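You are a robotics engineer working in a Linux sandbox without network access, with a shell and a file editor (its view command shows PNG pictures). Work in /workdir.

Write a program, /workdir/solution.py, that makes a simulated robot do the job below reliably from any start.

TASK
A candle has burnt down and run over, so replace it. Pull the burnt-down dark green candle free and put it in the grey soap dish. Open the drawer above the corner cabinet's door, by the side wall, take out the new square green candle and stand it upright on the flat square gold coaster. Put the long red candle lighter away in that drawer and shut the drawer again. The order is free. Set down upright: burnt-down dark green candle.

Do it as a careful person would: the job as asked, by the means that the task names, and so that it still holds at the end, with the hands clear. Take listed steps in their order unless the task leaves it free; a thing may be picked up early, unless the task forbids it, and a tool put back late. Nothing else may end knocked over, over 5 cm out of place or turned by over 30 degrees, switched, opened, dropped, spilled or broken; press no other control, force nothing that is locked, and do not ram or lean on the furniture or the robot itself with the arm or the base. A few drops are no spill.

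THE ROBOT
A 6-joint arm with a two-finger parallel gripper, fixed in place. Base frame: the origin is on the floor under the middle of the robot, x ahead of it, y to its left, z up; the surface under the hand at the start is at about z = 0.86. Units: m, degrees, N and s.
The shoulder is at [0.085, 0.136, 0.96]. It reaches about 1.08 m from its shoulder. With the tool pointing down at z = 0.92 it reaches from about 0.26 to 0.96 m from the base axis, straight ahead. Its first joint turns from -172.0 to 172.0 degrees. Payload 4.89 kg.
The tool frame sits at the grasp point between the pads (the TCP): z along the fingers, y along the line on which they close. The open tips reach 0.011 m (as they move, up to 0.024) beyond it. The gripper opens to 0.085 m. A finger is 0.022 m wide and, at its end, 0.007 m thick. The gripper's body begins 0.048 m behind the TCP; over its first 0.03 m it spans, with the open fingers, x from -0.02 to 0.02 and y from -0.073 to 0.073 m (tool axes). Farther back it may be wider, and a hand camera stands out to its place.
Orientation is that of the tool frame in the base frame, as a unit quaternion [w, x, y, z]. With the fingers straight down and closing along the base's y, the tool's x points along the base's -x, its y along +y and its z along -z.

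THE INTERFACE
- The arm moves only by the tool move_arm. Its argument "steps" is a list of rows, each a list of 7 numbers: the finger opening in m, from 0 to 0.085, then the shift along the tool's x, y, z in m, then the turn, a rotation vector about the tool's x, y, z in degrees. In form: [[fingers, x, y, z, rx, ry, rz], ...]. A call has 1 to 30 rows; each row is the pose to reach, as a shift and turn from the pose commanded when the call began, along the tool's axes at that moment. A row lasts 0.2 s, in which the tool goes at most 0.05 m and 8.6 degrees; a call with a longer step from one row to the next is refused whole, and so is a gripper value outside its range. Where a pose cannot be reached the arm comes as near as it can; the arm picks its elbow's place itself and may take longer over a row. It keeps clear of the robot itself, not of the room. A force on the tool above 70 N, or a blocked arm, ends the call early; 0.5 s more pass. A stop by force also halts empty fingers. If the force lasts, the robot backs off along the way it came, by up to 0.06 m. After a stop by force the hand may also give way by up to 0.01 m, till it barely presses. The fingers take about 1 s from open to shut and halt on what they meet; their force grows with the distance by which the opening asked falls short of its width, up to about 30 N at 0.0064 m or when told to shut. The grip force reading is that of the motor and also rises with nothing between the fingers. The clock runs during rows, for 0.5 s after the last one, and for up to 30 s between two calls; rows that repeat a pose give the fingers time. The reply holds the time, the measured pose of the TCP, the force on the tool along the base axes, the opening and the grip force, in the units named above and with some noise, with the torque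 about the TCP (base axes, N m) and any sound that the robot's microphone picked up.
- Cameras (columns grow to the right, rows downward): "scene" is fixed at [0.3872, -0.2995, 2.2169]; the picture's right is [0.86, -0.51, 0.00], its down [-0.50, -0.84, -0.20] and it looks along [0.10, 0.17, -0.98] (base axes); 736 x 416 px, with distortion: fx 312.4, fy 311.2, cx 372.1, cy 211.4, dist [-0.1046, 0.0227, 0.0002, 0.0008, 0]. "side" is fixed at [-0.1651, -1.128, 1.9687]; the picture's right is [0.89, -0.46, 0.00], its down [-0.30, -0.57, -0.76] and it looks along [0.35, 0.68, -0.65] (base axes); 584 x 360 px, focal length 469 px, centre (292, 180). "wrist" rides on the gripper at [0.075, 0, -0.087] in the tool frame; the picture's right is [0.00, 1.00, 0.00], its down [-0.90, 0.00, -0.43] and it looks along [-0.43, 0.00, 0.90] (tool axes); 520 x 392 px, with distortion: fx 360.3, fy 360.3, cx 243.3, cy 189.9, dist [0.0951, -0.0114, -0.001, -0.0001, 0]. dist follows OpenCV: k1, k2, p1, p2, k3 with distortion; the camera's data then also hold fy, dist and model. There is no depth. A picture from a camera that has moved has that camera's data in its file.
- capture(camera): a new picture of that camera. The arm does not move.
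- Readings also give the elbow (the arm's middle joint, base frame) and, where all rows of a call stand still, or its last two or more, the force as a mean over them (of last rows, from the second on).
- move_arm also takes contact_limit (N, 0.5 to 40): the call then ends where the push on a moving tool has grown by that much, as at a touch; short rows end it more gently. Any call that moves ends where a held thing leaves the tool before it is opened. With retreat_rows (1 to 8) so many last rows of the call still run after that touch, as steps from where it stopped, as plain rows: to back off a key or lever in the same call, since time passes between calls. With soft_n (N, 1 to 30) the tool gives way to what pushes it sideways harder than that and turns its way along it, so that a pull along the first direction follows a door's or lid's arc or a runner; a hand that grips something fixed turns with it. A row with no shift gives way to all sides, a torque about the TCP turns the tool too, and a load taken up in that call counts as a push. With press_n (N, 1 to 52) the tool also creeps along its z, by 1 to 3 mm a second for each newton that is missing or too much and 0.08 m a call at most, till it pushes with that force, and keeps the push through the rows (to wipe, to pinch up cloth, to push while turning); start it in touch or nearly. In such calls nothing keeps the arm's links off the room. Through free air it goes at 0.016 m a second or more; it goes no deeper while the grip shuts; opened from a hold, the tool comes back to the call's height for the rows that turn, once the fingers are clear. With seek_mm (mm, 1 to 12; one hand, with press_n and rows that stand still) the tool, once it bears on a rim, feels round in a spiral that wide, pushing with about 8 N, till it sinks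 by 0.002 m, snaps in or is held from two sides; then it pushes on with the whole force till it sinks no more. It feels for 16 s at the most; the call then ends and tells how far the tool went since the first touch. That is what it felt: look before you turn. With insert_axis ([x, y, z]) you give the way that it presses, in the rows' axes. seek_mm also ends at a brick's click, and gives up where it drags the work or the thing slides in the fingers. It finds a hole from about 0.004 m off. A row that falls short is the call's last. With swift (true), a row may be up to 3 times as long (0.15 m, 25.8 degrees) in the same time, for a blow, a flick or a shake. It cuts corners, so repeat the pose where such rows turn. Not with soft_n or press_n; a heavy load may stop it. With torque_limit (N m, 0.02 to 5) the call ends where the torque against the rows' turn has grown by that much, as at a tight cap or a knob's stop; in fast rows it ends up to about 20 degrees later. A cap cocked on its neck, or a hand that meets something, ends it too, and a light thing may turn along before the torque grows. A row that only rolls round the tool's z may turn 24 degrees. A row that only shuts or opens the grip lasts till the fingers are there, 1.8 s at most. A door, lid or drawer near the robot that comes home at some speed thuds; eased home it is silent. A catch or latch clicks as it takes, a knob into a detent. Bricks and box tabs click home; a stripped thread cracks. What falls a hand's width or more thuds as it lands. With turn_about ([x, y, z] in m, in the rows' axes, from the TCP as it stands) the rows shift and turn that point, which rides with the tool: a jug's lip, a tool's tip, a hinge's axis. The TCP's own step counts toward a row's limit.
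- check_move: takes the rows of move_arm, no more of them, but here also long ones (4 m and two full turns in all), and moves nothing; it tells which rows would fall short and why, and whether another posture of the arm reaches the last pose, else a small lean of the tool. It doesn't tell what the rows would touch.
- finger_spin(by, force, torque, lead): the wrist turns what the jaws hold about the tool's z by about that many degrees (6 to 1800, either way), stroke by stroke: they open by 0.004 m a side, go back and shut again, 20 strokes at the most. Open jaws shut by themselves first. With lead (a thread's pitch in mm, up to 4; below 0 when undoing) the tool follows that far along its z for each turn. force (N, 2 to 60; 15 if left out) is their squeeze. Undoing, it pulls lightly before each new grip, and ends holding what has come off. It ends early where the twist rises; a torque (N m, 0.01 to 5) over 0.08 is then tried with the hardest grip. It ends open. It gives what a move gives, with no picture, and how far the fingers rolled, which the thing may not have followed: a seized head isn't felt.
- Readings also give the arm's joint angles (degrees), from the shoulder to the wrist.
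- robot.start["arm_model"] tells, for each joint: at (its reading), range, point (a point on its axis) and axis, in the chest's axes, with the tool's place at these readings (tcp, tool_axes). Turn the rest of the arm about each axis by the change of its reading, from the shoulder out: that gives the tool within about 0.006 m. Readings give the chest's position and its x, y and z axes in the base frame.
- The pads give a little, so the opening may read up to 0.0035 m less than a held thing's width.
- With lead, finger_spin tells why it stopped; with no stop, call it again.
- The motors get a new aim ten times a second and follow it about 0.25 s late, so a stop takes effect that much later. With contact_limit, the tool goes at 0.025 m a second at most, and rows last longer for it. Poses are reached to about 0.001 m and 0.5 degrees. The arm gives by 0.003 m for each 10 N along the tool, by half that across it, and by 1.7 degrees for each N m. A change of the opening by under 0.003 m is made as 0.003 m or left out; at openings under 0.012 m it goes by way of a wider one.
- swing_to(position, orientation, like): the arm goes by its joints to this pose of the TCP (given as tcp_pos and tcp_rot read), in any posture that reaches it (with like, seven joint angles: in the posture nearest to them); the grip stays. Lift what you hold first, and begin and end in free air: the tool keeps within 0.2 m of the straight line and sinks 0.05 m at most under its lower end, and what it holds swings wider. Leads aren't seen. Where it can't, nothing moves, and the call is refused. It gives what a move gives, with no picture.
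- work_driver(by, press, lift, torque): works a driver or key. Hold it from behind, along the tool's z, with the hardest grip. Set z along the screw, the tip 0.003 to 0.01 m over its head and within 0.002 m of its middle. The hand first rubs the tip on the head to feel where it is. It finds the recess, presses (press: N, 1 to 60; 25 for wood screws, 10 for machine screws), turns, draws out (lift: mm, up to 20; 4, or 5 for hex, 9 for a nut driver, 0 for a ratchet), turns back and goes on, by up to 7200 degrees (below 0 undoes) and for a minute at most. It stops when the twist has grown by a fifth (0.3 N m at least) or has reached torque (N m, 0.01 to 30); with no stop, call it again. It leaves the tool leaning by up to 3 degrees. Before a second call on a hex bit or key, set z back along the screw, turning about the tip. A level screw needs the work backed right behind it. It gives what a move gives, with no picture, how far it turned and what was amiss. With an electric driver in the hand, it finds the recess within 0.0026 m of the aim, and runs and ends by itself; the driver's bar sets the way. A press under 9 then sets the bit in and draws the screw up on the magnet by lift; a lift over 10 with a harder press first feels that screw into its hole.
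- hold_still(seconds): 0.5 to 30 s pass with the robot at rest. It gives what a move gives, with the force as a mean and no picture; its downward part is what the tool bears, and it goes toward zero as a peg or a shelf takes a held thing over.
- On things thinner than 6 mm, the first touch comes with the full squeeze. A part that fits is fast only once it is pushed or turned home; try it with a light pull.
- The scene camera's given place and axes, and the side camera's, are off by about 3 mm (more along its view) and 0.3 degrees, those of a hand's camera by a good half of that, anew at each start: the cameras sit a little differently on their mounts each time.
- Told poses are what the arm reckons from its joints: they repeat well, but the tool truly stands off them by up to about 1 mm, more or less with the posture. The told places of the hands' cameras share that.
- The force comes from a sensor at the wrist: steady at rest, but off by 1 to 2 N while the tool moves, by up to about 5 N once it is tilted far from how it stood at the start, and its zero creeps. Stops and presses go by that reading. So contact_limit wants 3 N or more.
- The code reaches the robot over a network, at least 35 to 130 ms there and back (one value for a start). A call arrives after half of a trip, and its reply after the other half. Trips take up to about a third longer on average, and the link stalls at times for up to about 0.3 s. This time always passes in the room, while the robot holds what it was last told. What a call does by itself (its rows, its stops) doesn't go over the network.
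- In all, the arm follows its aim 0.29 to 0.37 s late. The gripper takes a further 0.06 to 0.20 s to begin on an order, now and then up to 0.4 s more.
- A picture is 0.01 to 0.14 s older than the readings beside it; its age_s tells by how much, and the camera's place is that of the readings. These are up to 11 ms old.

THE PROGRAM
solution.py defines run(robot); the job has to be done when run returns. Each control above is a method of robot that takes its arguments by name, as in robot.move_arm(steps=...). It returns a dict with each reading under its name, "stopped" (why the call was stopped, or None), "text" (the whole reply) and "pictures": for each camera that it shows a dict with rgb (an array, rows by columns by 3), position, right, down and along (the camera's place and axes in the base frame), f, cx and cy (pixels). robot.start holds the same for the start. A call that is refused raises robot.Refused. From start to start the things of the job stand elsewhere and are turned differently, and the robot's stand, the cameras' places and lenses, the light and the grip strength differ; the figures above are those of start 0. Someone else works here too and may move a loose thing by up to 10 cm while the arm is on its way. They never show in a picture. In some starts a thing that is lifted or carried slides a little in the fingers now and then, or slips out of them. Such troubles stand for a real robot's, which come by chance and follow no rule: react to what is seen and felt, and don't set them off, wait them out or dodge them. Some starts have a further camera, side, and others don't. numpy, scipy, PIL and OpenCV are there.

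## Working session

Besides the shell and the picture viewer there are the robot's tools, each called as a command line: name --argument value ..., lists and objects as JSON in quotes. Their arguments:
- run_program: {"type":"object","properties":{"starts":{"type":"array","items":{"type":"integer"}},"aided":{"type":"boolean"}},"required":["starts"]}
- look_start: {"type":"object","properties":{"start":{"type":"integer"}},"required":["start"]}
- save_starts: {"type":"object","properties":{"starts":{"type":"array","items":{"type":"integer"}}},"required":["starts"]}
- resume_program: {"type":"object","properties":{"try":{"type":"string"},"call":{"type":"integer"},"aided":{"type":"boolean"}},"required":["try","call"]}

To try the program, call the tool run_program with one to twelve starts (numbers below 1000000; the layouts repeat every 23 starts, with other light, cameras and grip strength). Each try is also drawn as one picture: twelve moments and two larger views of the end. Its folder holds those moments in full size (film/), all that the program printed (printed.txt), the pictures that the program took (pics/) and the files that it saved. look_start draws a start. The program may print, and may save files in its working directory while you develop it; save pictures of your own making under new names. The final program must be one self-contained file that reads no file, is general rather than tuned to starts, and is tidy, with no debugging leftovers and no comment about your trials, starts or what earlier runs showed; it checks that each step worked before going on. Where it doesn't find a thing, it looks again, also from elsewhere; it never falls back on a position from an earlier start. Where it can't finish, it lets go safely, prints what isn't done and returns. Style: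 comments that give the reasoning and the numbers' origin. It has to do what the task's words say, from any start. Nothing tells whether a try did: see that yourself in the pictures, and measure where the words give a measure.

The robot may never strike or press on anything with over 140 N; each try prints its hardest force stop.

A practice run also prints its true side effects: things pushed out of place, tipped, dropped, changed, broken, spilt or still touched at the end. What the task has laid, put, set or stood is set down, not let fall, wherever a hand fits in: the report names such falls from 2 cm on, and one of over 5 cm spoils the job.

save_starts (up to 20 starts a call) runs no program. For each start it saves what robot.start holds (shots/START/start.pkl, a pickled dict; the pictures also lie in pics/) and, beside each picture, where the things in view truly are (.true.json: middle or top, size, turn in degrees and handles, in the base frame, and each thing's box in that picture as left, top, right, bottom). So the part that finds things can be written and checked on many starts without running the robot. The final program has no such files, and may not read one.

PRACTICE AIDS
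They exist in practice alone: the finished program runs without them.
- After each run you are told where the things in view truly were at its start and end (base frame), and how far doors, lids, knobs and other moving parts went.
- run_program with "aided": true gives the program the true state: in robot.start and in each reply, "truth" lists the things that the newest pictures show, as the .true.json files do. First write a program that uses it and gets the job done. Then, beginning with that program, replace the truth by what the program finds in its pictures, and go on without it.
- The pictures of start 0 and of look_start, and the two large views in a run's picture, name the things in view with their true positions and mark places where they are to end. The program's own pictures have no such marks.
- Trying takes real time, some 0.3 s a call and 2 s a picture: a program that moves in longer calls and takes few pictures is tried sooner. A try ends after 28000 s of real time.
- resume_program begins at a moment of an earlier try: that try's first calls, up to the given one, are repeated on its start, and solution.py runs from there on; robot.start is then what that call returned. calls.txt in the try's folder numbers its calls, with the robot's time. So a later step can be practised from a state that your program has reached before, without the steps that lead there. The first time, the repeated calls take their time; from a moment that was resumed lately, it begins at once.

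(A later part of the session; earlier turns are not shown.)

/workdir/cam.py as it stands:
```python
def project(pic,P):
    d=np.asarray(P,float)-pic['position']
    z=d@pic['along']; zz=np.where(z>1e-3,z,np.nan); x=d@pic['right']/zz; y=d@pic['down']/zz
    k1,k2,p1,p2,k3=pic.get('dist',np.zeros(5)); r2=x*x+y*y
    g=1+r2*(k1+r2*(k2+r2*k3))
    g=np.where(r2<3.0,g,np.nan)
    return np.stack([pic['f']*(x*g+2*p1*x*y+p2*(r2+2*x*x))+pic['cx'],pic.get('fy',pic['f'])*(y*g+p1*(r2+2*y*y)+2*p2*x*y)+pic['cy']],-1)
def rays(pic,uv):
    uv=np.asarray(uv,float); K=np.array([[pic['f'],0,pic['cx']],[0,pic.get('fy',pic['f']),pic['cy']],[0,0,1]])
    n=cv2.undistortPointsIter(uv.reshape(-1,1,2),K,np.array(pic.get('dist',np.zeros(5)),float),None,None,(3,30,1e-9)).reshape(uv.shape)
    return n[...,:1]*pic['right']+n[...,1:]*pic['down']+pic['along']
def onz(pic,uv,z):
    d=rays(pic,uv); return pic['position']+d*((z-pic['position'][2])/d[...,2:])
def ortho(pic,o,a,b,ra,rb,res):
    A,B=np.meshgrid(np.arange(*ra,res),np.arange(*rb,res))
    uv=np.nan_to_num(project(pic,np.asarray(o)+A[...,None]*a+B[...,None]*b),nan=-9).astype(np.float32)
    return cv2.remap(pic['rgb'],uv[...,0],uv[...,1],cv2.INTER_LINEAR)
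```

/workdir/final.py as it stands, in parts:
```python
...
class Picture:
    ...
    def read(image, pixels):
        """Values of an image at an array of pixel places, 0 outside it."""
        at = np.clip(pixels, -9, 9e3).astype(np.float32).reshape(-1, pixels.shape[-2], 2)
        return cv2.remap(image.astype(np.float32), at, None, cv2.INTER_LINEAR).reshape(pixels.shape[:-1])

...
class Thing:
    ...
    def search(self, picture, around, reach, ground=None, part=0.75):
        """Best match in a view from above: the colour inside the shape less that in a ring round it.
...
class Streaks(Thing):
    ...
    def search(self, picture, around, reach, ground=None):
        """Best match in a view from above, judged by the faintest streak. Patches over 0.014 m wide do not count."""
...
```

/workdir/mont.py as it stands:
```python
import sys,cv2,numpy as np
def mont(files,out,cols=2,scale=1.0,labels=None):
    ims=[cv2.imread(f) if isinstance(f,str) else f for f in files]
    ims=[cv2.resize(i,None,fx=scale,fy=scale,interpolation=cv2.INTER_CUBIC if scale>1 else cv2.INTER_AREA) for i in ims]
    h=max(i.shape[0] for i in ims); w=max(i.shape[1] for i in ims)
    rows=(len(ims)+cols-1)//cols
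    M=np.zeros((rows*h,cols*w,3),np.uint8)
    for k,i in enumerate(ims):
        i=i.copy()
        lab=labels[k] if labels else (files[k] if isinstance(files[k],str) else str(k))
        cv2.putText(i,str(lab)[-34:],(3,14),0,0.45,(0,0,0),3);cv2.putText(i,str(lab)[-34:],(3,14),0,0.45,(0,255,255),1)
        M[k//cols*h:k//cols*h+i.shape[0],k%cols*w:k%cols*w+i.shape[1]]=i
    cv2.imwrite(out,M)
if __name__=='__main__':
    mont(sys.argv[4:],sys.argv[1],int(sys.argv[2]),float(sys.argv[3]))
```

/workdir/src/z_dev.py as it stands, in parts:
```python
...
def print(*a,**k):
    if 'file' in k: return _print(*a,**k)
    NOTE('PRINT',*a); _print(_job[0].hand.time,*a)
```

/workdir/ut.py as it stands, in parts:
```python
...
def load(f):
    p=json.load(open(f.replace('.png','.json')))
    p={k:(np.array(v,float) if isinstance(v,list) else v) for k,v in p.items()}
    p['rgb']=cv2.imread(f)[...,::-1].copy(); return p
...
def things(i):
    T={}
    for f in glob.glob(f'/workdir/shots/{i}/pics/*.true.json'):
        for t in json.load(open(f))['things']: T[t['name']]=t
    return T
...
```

run_program --starts '[1000,1001,1002,1003,1004,1005,1006,1007,1008,1009,1010,1011]'

```text
start 1000: the program ran to its end; ended at 241 s after 101 calls; force stops 0; side effects: none; picture: runs/039_start1000/film.png
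truly, at the start (base frame, m): burnt-down candle middle [0.973, 0.306, 0.894], turned -81.0 degrees; soap dish middle [0.404, 0.305, 0.872], turned 132.0 degrees; corner cabinet drawer middle [0.852, 0.067, 0.737], slid to 0.0 (shut 0.0, open 0.615); candle coaster middle [0.973, 0.308, 0.861], turned -81.0 degrees; candle lighter middle [0.256, 0.457, 0.87], turned 109.0 degrees
truly, at the end (base frame, m): burnt-down candle middle [0.407, 0.307, 0.901], turned -49.0 degrees; soap dish middle [0.405, 0.305, 0.872], turned 132.0 degrees; corner cabinet drawer middle [0.852, 0.067, 0.737], slid to -0.0 (shut 0.0, open 0.615); new square candle middle [0.978, 0.309, 0.897], turned -86.0 degrees; candle coaster middle [0.973, 0.308, 0.861], turned -81.0 degrees; candle lighter middle [0.887, 0.022, 0.729], turned -45.0 degrees
truly, parts that move: corner cabinet drawer slides from 0 (shut) to 615 (open) mm: 0 at the start, 0 to 398.5 on the way, -0 at the end; corner cabinet door turns from 0 (shut) to 108 (open) degrees: 0 at the start, 0 to 0 on the way, 0 at the end; top vanity drawer slides from 0 (shut) to 615 (open) mm: 0 at the start, 0 to 0 on the way, 0 at the end; spray bottle trigger turns from 0 (shut) to 20 (open) degrees: -0 at the start, -0 to -0 on the way, -0 at the end; lighter safety slide slides from 0 (shut) to 10 (open) mm: 0 at the start, 0 to 0 on the way, 0 at the end; lighter button slides from 0 (shut) to 5 (open) mm: -0 at the start, -0 to -0 on the way, -0 at the end; second vanity drawer slides from 0 (shut) to 615 (open) mm: 0 at the start, 0 to 0 on the way, 0 at the end; soap pump slides from 0 (shut) to 9 (open) mm: -0 at the start, -0 to -0 on the way, -0 at the end

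start 1001: the program ran to its end; ended at 255 s after 103 calls; force stops 0; side effects: none; picture: runs/039_start1001/film.png
truly, at the start (base frame, m): burnt-down candle middle [1.009, 0.342, 0.894], turned -81.0 degrees; soap dish middle [0.578, 0.132, 0.872], turned 43.0 degrees; corner cabinet drawer middle [0.887, 0.103, 0.737], slid to 0.0 (shut 0.0, open 0.615); candle lighter middle [0.416, 0.41, 0.87], turned -94.0 degrees; lighter button middle [0.417, 0.43, 0.884], slid to -0.0 (shut 0.0, open 0.005); lighter safety slide middle [0.421, 0.48, 0.882], slid to 0.0 (shut 0.0, open 0.01); candle lid middle [0.65, 0.545, 0.923], turned -45.0 degrees; candle snuffer middle [0.476, 0.604, 0.877], turned 133.0 degrees; jar candle middle [0.65, 0.545, 0.893], turned -45.0 degrees; plastic scraper middle [0.657, 0.325, 0.867], turned -41.0 degrees; tealight holder middle [0.576, 0.626, 0.873], turned -45.0 degrees; mouthwash cap middle [0.802, 0.421, 0.97], turned -85.0 degrees; spray bottle middle [0.565, 0.743, 0.995], turned -60.0 degrees; soap pump middle [0.826, 0.372, 1.003], slid to -0.0 (shut 0.0, open 0.009); top vanity drawer middle [0.509, 0.481, 0.742], slid to 0.0 (shut 0.0, open 0.615); mouthwash bottle middle [0.802, 0.421, 0.918], turned -85.0 degrees
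truly, at the end (base frame, m): burnt-down candle middle [0.577, 0.132, 0.901], turned 37.0 degrees; soap dish middle [0.578, 0.132, 0.872], turned 43.0 degrees; corner cabinet drawer middle [0.887, 0.103, 0.737], slid to -0.0 (shut 0.0, open 0.615); new square candle middle [1.008, 0.343, 0.897], turned -86.0 degrees; candle lighter middle [0.846, 0.137, 0.729], turned 135.0 degrees
truly, parts that move: corner cabinet drawer slides from 0 (shut) to 615 (open) mm: 0 at the start, 0 to 397.9 on the way, -0 at the end; lighter button slides from 0 (shut) to 5 (open) mm: -0 at the start, -0 to -0 on the way, -0 at the end; lighter safety slide slides from 0 (shut) to 10 (open) mm: 0 at the start, 0 to 0 on the way, 0 at the end; soap pump slides from 0 (shut) to 9 (open) mm: -0 at the start, -0 to -0 on the way, -0 at the end; top vanity drawer slides from 0 (shut) to 615 (open) mm: 0 at the start, 0 to 0 on the way, 0 at the end; corner cabinet door turns from 0 (shut) to 108 (open) degrees: 0 at the start, 0 to 0 on the way, 0 at the end; second vanity drawer slides from 0 (shut) to 615 (open) mm: 0 at the start, 0 to 0 on the way, 0 at the end

start 1002: the program ran to its end; ended at 241 s after 101 calls; force stops 0; side effects: none; picture: runs/039_start1002/film.png
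truly, at the start (base frame, m): burnt-down candle middle [1.009, 0.341, 0.894], turned -81.0 degrees; soap dish middle [0.73, 0.064, 0.872], turned -165.0 degrees; corner cabinet drawer middle [0.887, 0.102, 0.737], slid to 0.0 (shut 0.0, open 0.615); candle coaster middle [1.008, 0.343, 0.861], turned -81.0 degrees; candle lighter middle [0.359, 0.36, 0.87], turned 80.0 degrees; lighter safety slide middle [0.347, 0.291, 0.882], slid to 0.0 (shut 0.0, open 0.01); lighter button middle [0.355, 0.34, 0.884], slid to -0.0 (shut 0.0, open 0.005); plastic scraper middle [0.657, 0.325, 0.867], turned -41.0 degrees; candle snuffer middle [0.476, 0.604, 0.877], turned 133.0 degrees; candle lid middle [0.651, 0.544, 0.923], turned -45.0 degrees; top vanity drawer middle [0.51, 0.481, 0.742], slid to 0.0 (shut 0.0, open 0.615)
truly, at the end (base frame, m): burnt-down candle middle [0.73, 0.068, 0.901], turned 10.0 degrees; soap dish middle [0.73, 0.064, 0.872], turned -165.0 degrees; corner cabinet drawer middle [0.887, 0.102, 0.737], slid to 0.0 (shut 0.0, open 0.615); new square candle middle [1.007, 0.342, 0.897], turned -86.0 degrees; candle lighter middle [0.92, 0.061, 0.729], turned -45.0 degrees
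truly, parts that move: corner cabinet drawer slides from 0 (shut) to 615 (open) mm: 0 at the start, 0 to 398.2 on the way, 0 at the end; lighter safety slide slides from 0 (shut) to 10 (open) mm: 0 at the start, 0 to 0 on the way, 0 at the end; lighter button slides from 0 (shut) to 5 (open) mm: -0 at the start, -0 to -0 on the way, -0 at the end; top vanity drawer slides from 0 (shut) to 615 (open) mm: 0 at the start, 0 to 0 on the way, 0 at the end; corner cabinet door turns from 0 (shut) to 108 (open) degrees: 0 at the start, 0 to 0 on the way, 0 at the end; second vanity drawer slides from 0 (shut) to 615 (open) mm: 0 at the start, 0 to 0 on the way, 0 at the end; soap pump slides from 0 (shut) to 9 (open) mm: -0 at the start, -0 to -0 on the way, -0 at the end

start 1003: the program ran to its end; ended at 218 s after 98 calls; force stops 0; side effects: none; picture: runs/039_start1003/film.png
truly, at the start (base frame, m): burnt-down candle middle [0.938, 0.271, 0.894], turned -81.0 degrees; soap dish middle [0.506, 0.033, 0.872], turned 25.0 degrees; corner cabinet drawer middle [0.817, 0.032, 0.737], slid to 0.0 (shut 0.0, open 0.615); candle coaster middle [0.938, 0.273, 0.861], turned -81.0 degrees; candle lighter middle [0.342, 0.304, 0.87], turned -84.0 degrees
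truly, at the end (base frame, m): burnt-down candle middle [0.505, 0.032, 0.901], turned 23.0 degrees; soap dish middle [0.506, 0.033, 0.872], turned 25.0 degrees; corner cabinet drawer middle [0.817, 0.032, 0.737], slid to -0.0 (shut 0.0, open 0.615); new square candle middle [0.938, 0.272, 0.897], turned 3.0 degrees; candle coaster middle [0.938, 0.273, 0.861], turned -81.0 degrees; candle lighter middle [0.774, 0.065, 0.729], turned 135.0 degrees
truly, parts that move: corner cabinet drawer slides from 0 (shut) to 615 (open) mm: 0 at the start, 0 to 396.3 on the way, -0 at the end; corner cabinet door turns from 0 (shut) to 108 (open) degrees: 0 at the start, 0 to 0 on the way, 0 at the end; lighter button slides from 0 (shut) to 5 (open) mm: -0 at the start, -0 to -0 on the way, -0 at the end; top vanity drawer slides from 0 (shut) to 615 (open) mm: 0 at the start, 0 to 0 on the way, 0 at the end; lighter safety slide slides from 0 (shut) to 10 (open) mm: 0 at the start, 0 to 0 on the way, 0 at the end; soap pump slides from 0 (shut) to 9 (open) mm: -0 at the start, -0 to -0 on the way, -0 at the end

start 1004: the program ran to its end; ended at 262 s after 108 calls; force stops 0; side effects: none; picture: runs/039_start1004/film.png
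truly, at the start (base frame, m): burnt-down candle middle [1.009, 0.412, 0.894], turned -81.0 degrees; soap dish middle [0.566, 0.248, 0.872], turned 59.0 degrees; corner cabinet drawer middle [0.887, 0.173, 0.737], slid to 0.0 (shut 0.0, open 0.615); candle coaster middle [1.008, 0.414, 0.861], turned -81.0 degrees; candle lighter middle [0.358, 0.463, 0.87], turned -97.0 degrees; small dish middle [0.778, 0.29, 0.875], turned -45.0 degrees
truly, at the end (base frame, m): burnt-down candle middle [0.566, 0.25, 0.901], turned -122.0 degrees; soap dish middle [0.566, 0.248, 0.872], turned 59.0 degrees; corner cabinet drawer middle [0.887, 0.173, 0.737], slid to -0.0 (shut 0.0, open 0.615); new square candle middle [1.007, 0.416, 0.897], turned 99.0 degrees; candle coaster middle [1.008, 0.414, 0.861], turned -81.0 degrees; candle lighter middle [0.847, 0.204, 0.729], turned 135.0 degrees; vanity light switch middle [0.732, -0.378, 1.175], turned to 25.0 degrees (shut -25.0, open 25.0)
truly, parts that move: corner cabinet drawer slides from 0 (shut) to 615 (open) mm: 0 at the start, 0 to 397.5 on the way, -0 at the end; vanity light switch turns from -25 (shut) to 25 (open) degrees: 25 at the start, 25 to 25 on the way, 25 at the end; corner cabinet door turns from 0 (shut) to 108 (open) degrees: 0 at the start, 0 to 0 on the way, 0 at the end; lighter button slides from 0 (shut) to 5 (open) mm: -0 at the start, -0 to -0 on the way, -0 at the end; top vanity drawer slides from 0 (shut) to 615 (open) mm: 0 at the start, 0 to 0 on the way, 0 at the end; lighter safety slide slides from 0 (shut) to 10 (open) mm: 0 at the start, 0 to 0 on the way, 0 at the end; second vanity drawer slides from 0 (shut) to 615 (open) mm: 0 at the start, 0 to 0 on the way, 0 at the end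; soap pump slides from 0 (shut) to 9 (open) mm: -0 at the start, -0 to -0 on the way, -0 at the end

start 1005: the program ran to its end; ended at 285 s after 115 calls; force stops 0; side effects: none; picture: runs/039_start1005/film.png
truly, at the start (base frame, m): burnt-down candle middle [1.009, 0.412, 0.894], turned -81.0 degrees; soap dish middle [0.361, 0.33, 0.872], turned -43.0 degrees; corner cabinet drawer middle [0.887, 0.173, 0.737], slid to 0.0 (shut 0.0, open 0.615); candle coaster middle [1.008, 0.414, 0.861], turned -81.0 degrees; candle lighter middle [0.396, 0.514, 0.87], turned -55.0 degrees; plastic scraper middle [0.657, 0.395, 0.867], turned -41.0 degrees; small dish middle [0.778, 0.29, 0.875], turned -45.0 degrees; soap pump middle [0.826, 0.442, 1.003], slid to -0.0 (shut 0.0, open 0.009); lighter button middle [0.385, 0.53, 0.884], slid to -0.0 (shut 0.0, open 0.005); bath oil cap middle [0.869, 0.388, 0.975], turned -80.0 degrees; mouthwash cap middle [0.802, 0.492, 0.97], turned -85.0 degrees
truly, at the end (base frame, m): burnt-down candle middle [0.361, 0.328, 0.901], turned 143.0 degrees; soap dish middle [0.361, 0.33, 0.872], turned -43.0 degrees; corner cabinet drawer middle [0.887, 0.173, 0.737], slid to -0.0 (shut 0.0, open 0.615); new square candle middle [1.008, 0.415, 0.897], turned 9.0 degrees; candle coaster middle [1.008, 0.414, 0.861], turned -81.0 degrees; candle lighter middle [0.928, 0.129, 0.729], turned -45.0 degrees
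truly, parts that move: corner cabinet drawer slides from 0 (shut) to 615 (open) mm: 0 at the start, 0 to 395.6 on the way, -0 at the end; soap pump slides from 0 (shut) to 9 (open) mm: -0 at the start, -0 to -0 on the way, -0 at the end; lighter button slides from 0 (shut) to 5 (open) mm: -0 at the start, -0 to -0 on the way, -0 at the end; corner cabinet door turns from 0 (shut) to 108 (open) degrees: 0 at the start, 0 to 0 on the way, 0 at the end; top vanity drawer slides from 0 (shut) to 615 (open) mm: 0 at the start, 0 to 0 on the way, 0 at the end; lighter safety slide slides from 0 (shut) to 10 (open) mm: 0 at the start, 0 to 0 on the way, 0 at the end; second vanity drawer slides from 0 (shut) to 615 (open) mm: 0 at the start, 0 to 0 on the way, 0 at the end
Setback: it slipped out of the fingers.

start 1006: the program ran to its end; ended at 237 s after 122 calls; force stops 0; side effects: none; picture: runs/039_start1006/film.png
truly, at the start (base frame, m): burnt-down candle middle [0.938, 0.271, 0.894], turned -81.0 degrees; soap dish middle [0.557, -0.049, 0.872], turned 129.0 degrees; corner cabinet drawer middle [0.817, 0.032, 0.737], slid to 0.0 (shut 0.0, open 0.615); candle coaster middle [0.938, 0.273, 0.861], turned -81.0 degrees; candle lighter middle [0.332, 0.423, 0.87], turned 179.0 degrees; small dish middle [0.707, 0.149, 0.875], turned -45.0 degrees; plastic scraper middle [0.586, 0.254, 0.867], turned -41.0 degrees; bath oil cap middle [0.799, 0.247, 0.975], turned -80.0 degrees; hair dryer middle [0.923, 0.019, 0.883], turned -45.0 degrees; soap pump middle [0.755, 0.301, 1.003], slid to -0.0 (shut 0.0, open 0.009); bath oil bottle middle [0.799, 0.247, 0.919], turned -80.0 degrees; cool shot button middle [0.925, -0.005, 0.887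], slid to -0.0 (shut 0.0, open 0.004)
truly, at the end (base frame, m): burnt-down candle middle [0.56, -0.048, 0.901], turned -55.0 degrees; soap dish middle [0.557, -0.049, 0.872], turned 129.0 degrees; corner cabinet drawer middle [0.817, 0.032, 0.737], slid to 0.0 (shut 0.0, open 0.615); new square candle middle [0.936, 0.275, 0.897], turned -74.0 degrees; candle coaster middle [0.938, 0.273, 0.861], turned -81.0 degrees; candle lighter middle [0.769, 0.068, 0.729], turned 135.0 degrees; vanity light switch middle [0.661, -0.519, 1.175], turned to 25.0 degrees (shut -25.0, open 25.0)
truly, parts that move: corner cabinet drawer slides from 0 (shut) to 615 (open) mm: 0 at the start, 0 to 397.8 on the way, 0 at the end; soap pump slides from 0 (shut) to 9 (open) mm: -0 at the start, -0 to -0 on the way, -0 at the end; cool shot button slides from 0 (shut) to 4 (open) mm: -0 at the start, -0 to -0 on the way, -0 at the end; vanity light switch turns from -25 (shut) to 25 (open) degrees: 25 at the start, 25 to 25 on the way, 25 at the end; corner cabinet door turns from 0 (shut) to 108 (open) degrees: 0 at the start, 0 to 0 on the way, 0 at the end; lighter button slides from 0 (shut) to 5 (open) mm: -0 at the start, -0 to -0 on the way, -0 at the end; spray bottle trigger turns from 0 (shut) to 20 (open) degrees: -0 at the start, -0 to -0 on the way, -0 at the end; top vanity drawer slides from 0 (shut) to 615 (open) mm: 0 at the start, 0 to 0 on the way, 0 at the end

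start 1007: the program ran to its end; ended at 216 s after 100 calls; force stops 0; side effects: none; picture: runs/039_start1007/film.png
truly, at the start (base frame, m): burnt-down candle middle [1.009, 0.2, 0.894], turned -81.0 degrees; soap dish middle [0.522, 0.123, 0.872], turned 152.0 degrees; corner cabinet drawer middle [0.887, -0.039, 0.737], slid to 0.0 (shut 0.0, open 0.615); candle coaster middle [1.008, 0.202, 0.861], turned -81.0 degrees; candle lighter middle [0.301, 0.307, 0.87], turned -123.0 degrees; plastic scraper middle [0.657, 0.183, 0.867], turned -41.0 degrees; soap pump middle [0.826, 0.23, 1.003], slid to -0.0 (shut 0.0, open 0.009); candle lid middle [0.65, 0.403, 0.923], turned -45.0 degrees; mouthwash cap middle [0.802, 0.28, 0.97], turned -85.0 degrees; small dish middle [0.778, 0.078, 0.875], turned -45.0 degrees; jar candle middle [0.65, 0.403, 0.893], turned -45.0 degrees; bath oil cap middle [0.869, 0.176, 0.975], turned -80.0 degrees; mouthwash bottle middle [0.802, 0.28, 0.918], turned -85.0 degrees; candle snuffer middle [0.476, 0.462, 0.877], turned 133.0 degrees; hand soap bottle middle [0.828, 0.231, 0.924], turned -72.0 degrees
truly, at the end (base frame, m): burnt-down candle middle [0.523, 0.123, 0.901], turned -27.0 degrees; soap dish middle [0.522, 0.123, 0.872], turned 152.0 degrees; corner cabinet drawer middle [0.887, -0.039, 0.737], slid to -0.0 (shut 0.0, open 0.615); new square candle middle [1.008, 0.202, 0.897], turned 100.0 degrees; candle coaster middle [1.008, 0.202, 0.861], turned -81.0 degrees; candle lighter middle [0.845, -0.002, 0.729], turned 135.0 degrees; vanity light switch middle [0.732, -0.59, 1.175], turned to 25.0 degrees (shut -25.0, open 25.0)
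truly, parts that move: corner cabinet drawer slides from 0 (shut) to 615 (open) mm: 0 at the start, 0 to 398 on the way, -0 at the end; soap pump slides from 0 (shut) to 9 (open) mm: -0 at the start, -0 to -0 on the way, -0 at the end; vanity light switch turns from -25 (shut) to 25 (open) degrees: 25 at the start, 25 to 25 on the way, 25 at the end; corner cabinet door turns from 0 (shut) to 108 (open) degrees: 0 at the start, 0 to 0 on the way, 0 at the end; lighter button slides from 0 (shut) to 5 (open) mm: -0 at the start, -0 to -0 on the way, -0 at the end; top vanity drawer slides from 0 (shut) to 615 (open) mm: 0 at the start, 0 to 0 on the way, 0 at the end; lighter safety slide slides from 0 (shut) to 10 (open) mm: 0 at the start, 0 to 0 on the way, 0 at the end; second vanity drawer slides from 0 (shut) to 615 (open) mm: 0 at the start, 0 to 0 on the way, 0 at the end

start 1008: the program ran to its end; ended at 252 s after 118 calls; force stops 0; side effects: none; picture: runs/039_start1008/film.png
truly, at the start (base frame, m): burnt-down candle middle [0.572, 0.855, 0.894], turned -36.0 degrees; soap dish middle [0.234, 0.388, 0.872], turned 71.0 degrees; corner cabinet drawer middle [0.655, 0.6, 0.737], slid to 0.0 (shut 0.0, open 0.615); candle coaster middle [0.571, 0.856, 0.861], turned -36.0 degrees; candle lighter middle [-0.024, 0.451, 0.87], turned 166.0 degrees
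truly, at the end (base frame, m): burnt-down candle middle [0.233, 0.392, 0.901], turned 66.0 degrees; soap dish middle [0.234, 0.388, 0.872], turned 71.0 degrees; corner cabinet drawer middle [0.655, 0.6, 0.737], slid to 0.0 (shut 0.0, open 0.615); new square candle middle [0.569, 0.858, 0.897], turned -32.0 degrees; candle coaster middle [0.571, 0.856, 0.861], turned -36.0 degrees; candle lighter middle [0.704, 0.596, 0.729], turned 0.0 degrees
truly, parts that move: corner cabinet drawer slides from 0 (shut) to 615 (open) mm: 0 at the start, 0 to 396.7 on the way, 0 at the end; corner cabinet door turns from 0 (shut) to 108 (open) degrees: 0 at the start, 0 to 0 on the way, 0 at the end; lighter button slides from 0 (shut) to 5 (open) mm: -0 at the start, -0 to -0 on the way, -0 at the end; top vanity drawer slides from 0 (shut) to 615 (open) mm: 0 at the start, 0 to 0 on the way, 0 at the end; spray bottle trigger turns from 0 (shut) to 20 (open) degrees: -0 at the start, -0 to -0 on the way, -0 at the end; lighter safety slide slides from 0 (shut) to 10 (open) mm: 0 at the start, 0 to 0 on the way, 0 at the end; second vanity drawer slides from 0 (shut) to 615 (open) mm: 0 at the start, 0 to 0 on the way, 0 at the end; soap pump slides from 0 (shut) to 9 (open) mm: -0 at the start, -0 to -0 on the way, -0 at the end
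Setback: it slipped out of the fingers.

start 1009: the program ran to its end; ended at 239 s after 105 calls; force stops 0; side effects: none; picture: runs/039_start1009/film.png
truly, at the start (base frame, m): burnt-down candle middle [0.938, 0.342, 0.894], turned -81.0 degrees; soap dish middle [0.563, 0.04, 0.872], turned -75.0 degrees; corner cabinet drawer middle [0.817, 0.103, 0.737], slid to 0.0 (shut 0.0, open 0.615); candle coaster middle [0.938, 0.343, 0.861], turned -81.0 degrees; candle lighter middle [0.283, 0.49, 0.87], turned -166.0 degrees; vanity light switch middle [0.661, -0.449, 1.175], turned to 25.0 degrees (shut -25.0, open 25.0)
truly, at the end (base frame, m): burnt-down candle middle [0.565, 0.041, 0.901], turned -78.0 degrees; soap dish middle [0.563, 0.04, 0.872], turned -75.0 degrees; corner cabinet drawer middle [0.817, 0.103, 0.737], slid to 0.0 (shut 0.0, open 0.615); new square candle middle [0.933, 0.349, 0.897], turned 7.0 degrees; candle coaster middle [0.938, 0.343, 0.861], turned -81.0 degrees; candle lighter middle [0.771, 0.139, 0.729], turned 135.0 degrees; vanity light switch middle [0.661, -0.449, 1.175], turned to 25.0 degrees (shut -25.0, open 25.0)
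truly, parts that move: corner cabinet drawer slides from 0 (shut) to 615 (open) mm: 0 at the start, 0 to 398.4 on the way, 0 at the end; vanity light switch turns from -25 (shut) to 25 (open) degrees: 25 at the start, 25 to 25 on the way, 25 at the end; corner cabinet door turns from 0 (shut) to 108 (open) degrees: 0 at the start, 0 to 0 on the way, 0 at the end; lighter button slides from 0 (shut) to 5 (open) mm: -0 at the start, -0 to -0 on the way, -0 at the end; top vanity drawer slides from 0 (shut) to 615 (open) mm: 0 at the start, 0 to 0 on the way, 0 at the end; lighter safety slide slides from 0 (shut) to 10 (open) mm: 0 at the start, 0 to 0 on the way, 0 at the end; soap pump slides from 0 (shut) to 9 (open) mm: -0 at the start, -0 to -0 on the way, -0 at the end

start 1010: the program ran to its end; ended at 251 s after 101 calls; force stops 0; side effects: none; picture: runs/039_start1010/film.png
truly, at the start (base frame, m): burnt-down candle middle [0.938, 0.342, 0.894], turned -81.0 degrees; soap dish middle [0.638, 0.077, 0.872], turned 49.0 degrees; corner cabinet drawer middle [0.817, 0.103, 0.737], slid to 0.0 (shut 0.0, open 0.615); candle coaster middle [0.938, 0.343, 0.861], turned -81.0 degrees; candle lighter middle [0.257, 0.475, 0.87], turned 139.0 degrees; vanity light switch middle [0.661, -0.449, 1.175], turned to 25.0 degrees (shut -25.0, open 25.0); small dish middle [0.707, 0.219, 0.875], turned -45.0 degrees; hair dryer middle [0.923, 0.09, 0.883], turned -45.0 degrees
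truly, at the end (base frame, m): burnt-down candle middle [0.639, 0.077, 0.901], turned 43.0 degrees; soap dish middle [0.638, 0.077, 0.872], turned 49.0 degrees; corner cabinet drawer middle [0.817, 0.103, 0.737], slid to -0.0 (shut 0.0, open 0.615); new square candle middle [0.939, 0.344, 0.897], turned -174.0 degrees; candle coaster middle [0.938, 0.343, 0.861], turned -81.0 degrees; candle lighter middle [0.775, 0.138, 0.729], turned 135.0 degrees; vanity light switch middle [0.661, -0.449, 1.175], turned to 25.0 degrees (shut -25.0, open 25.0)
truly, parts that move: corner cabinet drawer slides from 0 (shut) to 615 (open) mm: 0 at the start, 0 to 398.4 on the way, -0 at the end; vanity light switch turns from -25 (shut) to 25 (open) degrees: 25 at the start, 25 to 25 on the way, 25 at the end; corner cabinet door turns from 0 (shut) to 108 (open) degrees: 0 at the start, 0 to 0 on the way, 0 at the end; lighter button slides from 0 (shut) to 5 (open) mm: -0 at the start, -0 to -0 on the way, -0 at the end; top vanity drawer slides from 0 (shut) to 615 (open) mm: 0 at the start, 0 to 0 on the way, 0 at the end; lighter safety slide slides from 0 (shut) to 10 (open) mm: 0 at the start, 0 to 0 on the way, 0 at the end; second vanity drawer slides from 0 (shut) to 615 (open) mm: 0 at the start, 0 to 0 on the way, 0 at the end; soap pump slides from 0 (shut) to 9 (open) mm: -0 at the start, -0 to -0 on the way, -0 at the end

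start 1011: the program ran to its end; ended at 297 s after 144 calls; force stops 0; side effects: lighter tipped; picture: runs/039_start1011/film.png
truly, at the start (base frame, m): burnt-down candle middle [0.938, 0.271, 0.894], turned -81.0 degrees; soap dish middle [0.312, 0.311, 0.872], turned 112.0 degrees; corner cabinet drawer middle [0.817, 0.032, 0.737], slid to 0.0 (shut 0.0, open 0.615); candle coaster middle [0.938, 0.273, 0.861], turned -81.0 degrees; candle lighter middle [0.357, 0.179, 0.87], turned -138.0 degrees; small dish middle [0.707, 0.149, 0.875], turned -45.0 degrees; hair dryer middle [0.923, 0.019, 0.883], turned -45.0 degrees; vanity light switch middle [0.661, -0.519, 1.175], turned to 25.0 degrees (shut -25.0, open 25.0)
truly, at the end (base frame, m): burnt-down candle middle [0.307, 0.309, 0.901], turned 112.0 degrees; soap dish middle [0.312, 0.311, 0.872], turned 112.0 degrees; corner cabinet drawer middle [0.817, 0.032, 0.737], slid to -0.0 (shut 0.0, open 0.615); new square candle middle [0.939, 0.273, 0.897], turned -87.0 degrees; candle lighter middle [0.77, 0.069, 0.733], turned 136.0 degrees; vanity light switch middle [0.661, -0.519, 1.175], turned to 25.0 degrees (shut -25.0, open 25.0)
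truly, parts that move: corner cabinet drawer slides from 0 (shut) to 615 (open) mm: 0 at the start, 0 to 398.2 on the way, -0 at the end; vanity light switch turns from -25 (shut) to 25 (open) degrees: 25 at the start, 25 to 25 on the way, 25 at the end; corner cabinet door turns from 0 (shut) to 108 (open) degrees: 0 at the start, 0 to 0 on the way, 0 at the end; top vanity drawer slides from 0 (shut) to 615 (open) mm: 0 at the start, 0 to 0 on the way, 0 at the end; lighter button slides from 0 (shut) to 5 (open) mm: -0 at the start, -0 to -0 on the way, -0 at the end; lighter safety slide slides from 0 (shut) to 10 (open) mm: 0 at the start, 0 to 0 on the way, 0 at the end; second vanity drawer slides from 0 (shut) to 615 (open) mm: 0 at the start, 0 to 0 on the way, 0 at the end; floss lid turns from 0 (shut) to 120 (open) degrees: -0 at the start, -0 to -0 on the way, -0 at the end
Setback: it slipped out of the fingers.
Setback: the fingers shut to 0.020 m, not on the lighter.
Setback: it slipped out of the fingers.
```

```bash
cd /workdir && ls runs/039_start1011 runs/039_start1011/pics | head -80; head -70 runs/039_start1011/calls.txt | cut -c1-220
```

```text
runs/039_start1011:
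calls.txt
film
film.png
pics
printed.txt
solution.py

runs/039_start1011/pics:
000_scene.json
000_scene.png
000_side.json
000_side.png
000_wrist.json
000_wrist.png
001_scene.json
001_scene.png
003_wrist.json
003_wrist.png
017_wrist.json
017_wrist.png
019_scene.json
019_scene.png
022_wrist.json
022_wrist.png
024_wrist.json
024_wrist.png
027_wrist.json
027_wrist.png
029_wrist.json
029_wrist.png
032_wrist.json
032_wrist.png
038_wrist.json
038_wrist.png
041_wrist.json
041_wrist.png
043_wrist.json
043_wrist.png
046_wrist.json
046_wrist.png
048_wrist.json
048_wrist.png
054_wrist.json
054_wrist.png
057_wrist.json
057_wrist.png
059_wrist.json
059_wrist.png
062_wrist.json
062_wrist.png
064_wrist.json
064_wrist.png
073_wrist.json
073_wrist.png
076_scene.json
076_scene.png
079_wrist.json
079_wrist.png
081_wrist.json
081_wrist.png
084_scene.json
084_scene.png
088_wrist.json
088_wrist.png
090_wrist.json
090_wrist.png
092_wrist.json
092_wrist.png
095_wrist.json
095_wrist.png
097_wrist.json
097_wrist.png
111_wrist.json
111_wrist.png
113_wrist.json
113_wrist.png
116_wrist.json
116_wrist.png
119_wrist.json
1 0.1 s capture
2 2.7 s move_arm
3 2.8 s capture
4 7.3 s move_arm
5 10.0 s move_arm
6 11.1 s move_arm
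7 13.1 s move_arm
8 14.8 s move_arm
9 19.5 s move_arm
10 21.6 s move_arm
11 22.9 s move_arm
12 27.6 s move_arm
13 27.7 s capture
14 30.0 s move_arm
15 30.0 s capture
16 35.1 s move_arm
17 35.2 s capture
18 37.7 s move_arm
19 37.8 s capture
20 40.1 s move_arm
21 40.2 s capture
22 43.4 s move_arm
23 43.5 s capture
24 45.4 s move_arm
25 45.4 s capture
26 47.3 s move_arm
27 50.1 s move_arm
28 51.4 s move_arm
29 53.3 s move_arm
30 53.3 s capture
31 57.3 s move_arm
32 57.3 s capture
33 59.8 s move_arm
34 59.8 s capture
35 63.2 s move_arm
36 63.2 s capture
37 65.2 s move_arm
38 65.2 s capture
39 67.1 s move_arm
40 68.4 s move_arm
41 69.8 s move_arm
42 71.8 s move_arm
43 71.8 s capture
44 74.8 s move_arm
45 74.9 s capture
46 77.3 s move_arm
47 77.3 s capture
48 80.8 s move_arm
49 80.8 s capture
50 82.8 s move_arm
51 82.8 s capture
52 84.7 s move_arm
53 90.5 s move_arm
54 97.3 s move_arm
55 98.5 s move_arm
56 100.0 s move_arm
57 101.9 s move_arm
58 101.9 s capture
59 106.0 s move_arm
60 106.0 s capture
61 113.8 s move_arm
62 113.8 s capture
63 117.6 s move_arm
64 117.7 s capture
65 123.3 s move_arm
66 123.4 s capture
67 131.6 s move_arm
68 132.5 s move_arm
69 132.5 s capture
70 134.8 s move_arm
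```

View /workdir/runs/039_start1011/film.png

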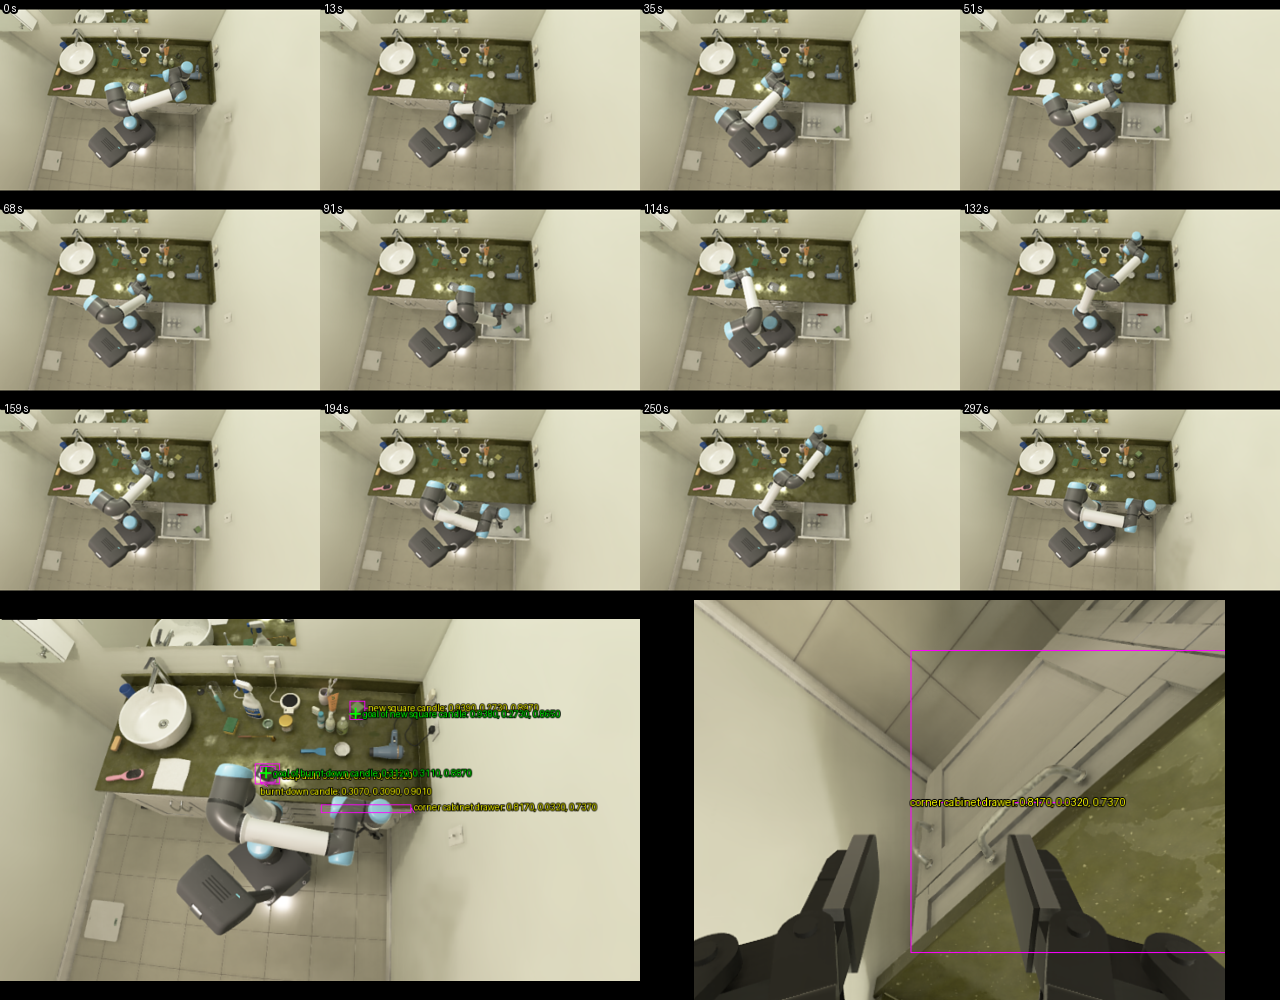

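```bash
cd /workdir && python3 - <<'EOF'
from PIL import Image, ImageDraw
import numpy as np
n=['029','032','038','041','043','046','048','054','057','062','064','073']
ims=[]
for k in n:
    im=Image.open(f'runs/039_start1011/pics/{k}_wrist.png').convert('RGB').resize((390,294)); ImageDraw.Draw(im).text((5,5),k,fill=(255,255,0)); ims.append(np.array(im))
Image.fromarray(np.vstack([np.hstack(ims[i:i+4]) for i in (0,4,8)])).save('v/m.png')
EOF
python3 - <<'EOF'
import json
for t in json.load(open('/workdir/shots/22/pics/000_scene.true.json')) if True else []:
    if 'light' in str(t): print(t)
EOF
ls shots/22 shots/22/pics
```

```text
shots/22:
pics
start.pkl

shots/22/pics:
000_scene.json
000_scene.png
000_scene.true.json
000_side.json
000_side.png
000_side.true.json
000_wrist.json
000_wrist.png
000_wrist.true.json
```

View /workdir/v/m.png

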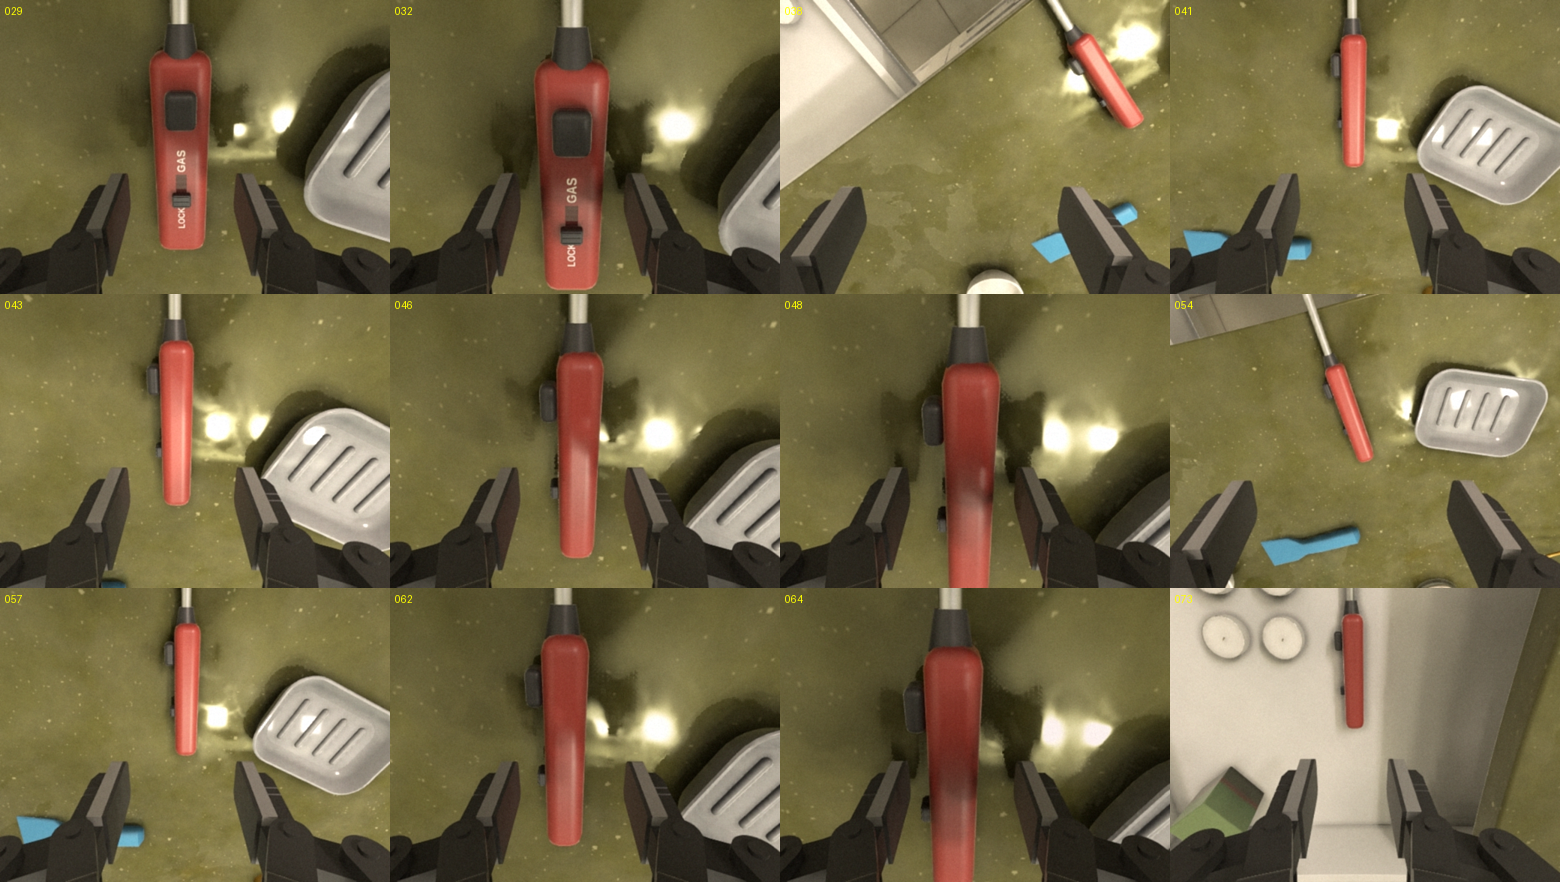

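```bash
cd /workdir && cat > t23.py <<'EOF'
import glob,re
for d in sorted(glob.glob('runs/0[23][0-9]_*')):
    try: L=open(d+'/log.txt').read().split('\n')
    except: continue
    for k,l in enumerate(L):
        if l.startswith('PRINT') and 'slipped' in l:
            b=[x for x in L[:k] if x.strip().startswith('refine')][-1:]; a=[x for x in L[k:] if x.strip().startswith('refine')][:1]
            z=re.search(r'uvz \[(.*?)\]',L[k-1]); z0=re.search(r'uvz \[(.*?)\]',[x for x in L[:k] if 'close_on' in x][-1])
            print(d[5:],L[k-1].split()[0],'z',z0 and z0.group(1).split()[2],z and z.group(1).split()[2],*[' '.join(x.split()[1:]) for x in b+a],'thud' if 'heard' in L[k-1] else '')
EOF
python3 t23.py; python3 - <<'EOF'
import json
t=json.load(open('/workdir/shots/22/pics/000_scene.true.json'))
print(str(t)[:200])
exec(open('/workdir/ut.py').read())
for i in (9,11,16,22):
    print({k:{a:b for a,b in v.items() if a not in('box','name')} for k,v in things(i).items() if 'lighter' in k})
EOF
```

```text
028_start2 stow_lighter z 0.8875 0.9994 lighter [-0.5976 0.1647 0.86 ] -26.7 0.7 lighter [-0.6091 0.1738 0.86 ] -12.7 0.73 
032_start2 stow_lighter z 0.8874 0.9998 lighter [-0.5981 0.1647 0.86 ] -26.7 0.76 lighter [-0.5883 0.1529 0.86 ] -24.1 0.74 
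035_start8 go_near z 0.8883 1.0661 burnt-down candle [-0.0864 0.5688 0.86 ] 234.7 0.96 soap dish [-0.5456 0.0697 0.86 ] 54.8 0.84 
035_start8 lower z 0.7588 0.9999 new candle [ 0.1392 -0.1988 0.719 ] 26.7 0.88 new candle [ 0.1477 -0.1804 0.719 ] 22.8 0.71 thud
036_start247 discard_stub z 0.8872 1.0593 burnt-down candle [-0.0783 0.5687 0.86 ] 232.5 0.94 soap dish [-0.1222 0.0716 0.86 ] 83.2 0.94 
038_start38 go_near z 0.7778 0.9806 new candle [ 0.1625 -0.2025 0.719 ] -37.9 0.86 new candle [ 0.1757 -0.2077 0.719 ] -28.3 0.83 
{'time_s': 0.0, 'things': [{'name': 'burnt-down candle', 'centre': [0.938, 0.271, 0.894], 'size': [0.063, 0.06, 0.064], 'yaw': -81.0, 'tilt': 0, 'foot_top_z': [0.862, 0.926], 'box': [258, 178, 274, 19
{'candle lighter': {'centre': [0.22, 0.538, 0.87], 'size': [0.223, 0.028, 0.02], 'yaw': 7.0, 'tilt': 0, 'foot_top_z': [0.86, 0.88]}, 'lighter safety slide': {'centre': [0.151, 0.529, 0.882], 'handles': [[0.151, 0.529, 0.882]], 'moves': 'slides', 'axis': [0.99, 0.13, 0.0], 'now': 0.0, 'shut_open': [0.0, 0.01]}, 'lighter button': {'centre': [0.201, 0.535, 0.884], 'handles': [[0.201, 0.535, 0.888]], 'moves': 'slides', 'axis': [0.0, 0.0, -1.0], 'now': -0.0, 'shut_open': [0.0, 0.005]}}
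{'candle lighter': {'centre': [0.256, 0.457, 0.87], 'size': [0.223, 0.028, 0.02], 'yaw': 109.0, 'tilt': 0, 'foot_top_z': [0.86, 0.88]}, 'lighter safety slide': {'centre': [0.279, 0.391, 0.882], 'handles': [[0.279, 0.391, 0.882]], 'moves': 'slides', 'axis': [-0.33, 0.95, 0.0], 'now': 0.0, 'shut_open': [0.0, 0.01]}, 'lighter button': {'centre': [0.263, 0.439, 0.884], 'handles': [[0.263, 0.439, 0.888]], 'moves': 'slides', 'axis': [0.0, 0.0, -1.0], 'now': -0.0, 'shut_open': [0.0, 0.005]}}
{'candle lighter': {'centre': [0.396, 0.514, 0.87], 'size': [0.223, 0.028, 0.02], 'yaw': -55.0, 'tilt': 0, 'foot_top_z': [0.86, 0.88]}, 'lighter button': {'centre': [0.385, 0.53, 0.884], 'handles': [[0.385, 0.53, 0.888]], 'moves': 'slides', 'axis': [0.0, 0.0, -1.0], 'now': -0.0, 'shut_open': [0.0, 0.005]}, 'lighter safety slide': {'centre': [0.356, 0.571, 0.882], 'handles': [[0.356, 0.571, 0.882]], 'moves': 'slides', 'axis': [0.57, -0.82, 0.0], 'now': 0.0, 'shut_open': [0.0, 0.01]}}
{'candle lighter': {'centre': [0.357, 0.179, 0.87], 'size': [0.223, 0.028, 0.02], 'yaw': -138.0, 'tilt': 0, 'foot_top_z': [0.86, 0.88]}, 'lighter safety slide': {'centre': [0.409, 0.225, 0.882], 'handles': [[0.409, 0.225, 0.882]], 'moves': 'slides', 'axis': [-0.75, -0.67, 0.0], 'now': 0.0, 'shut_open': [0.0, 0.01]}}
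```

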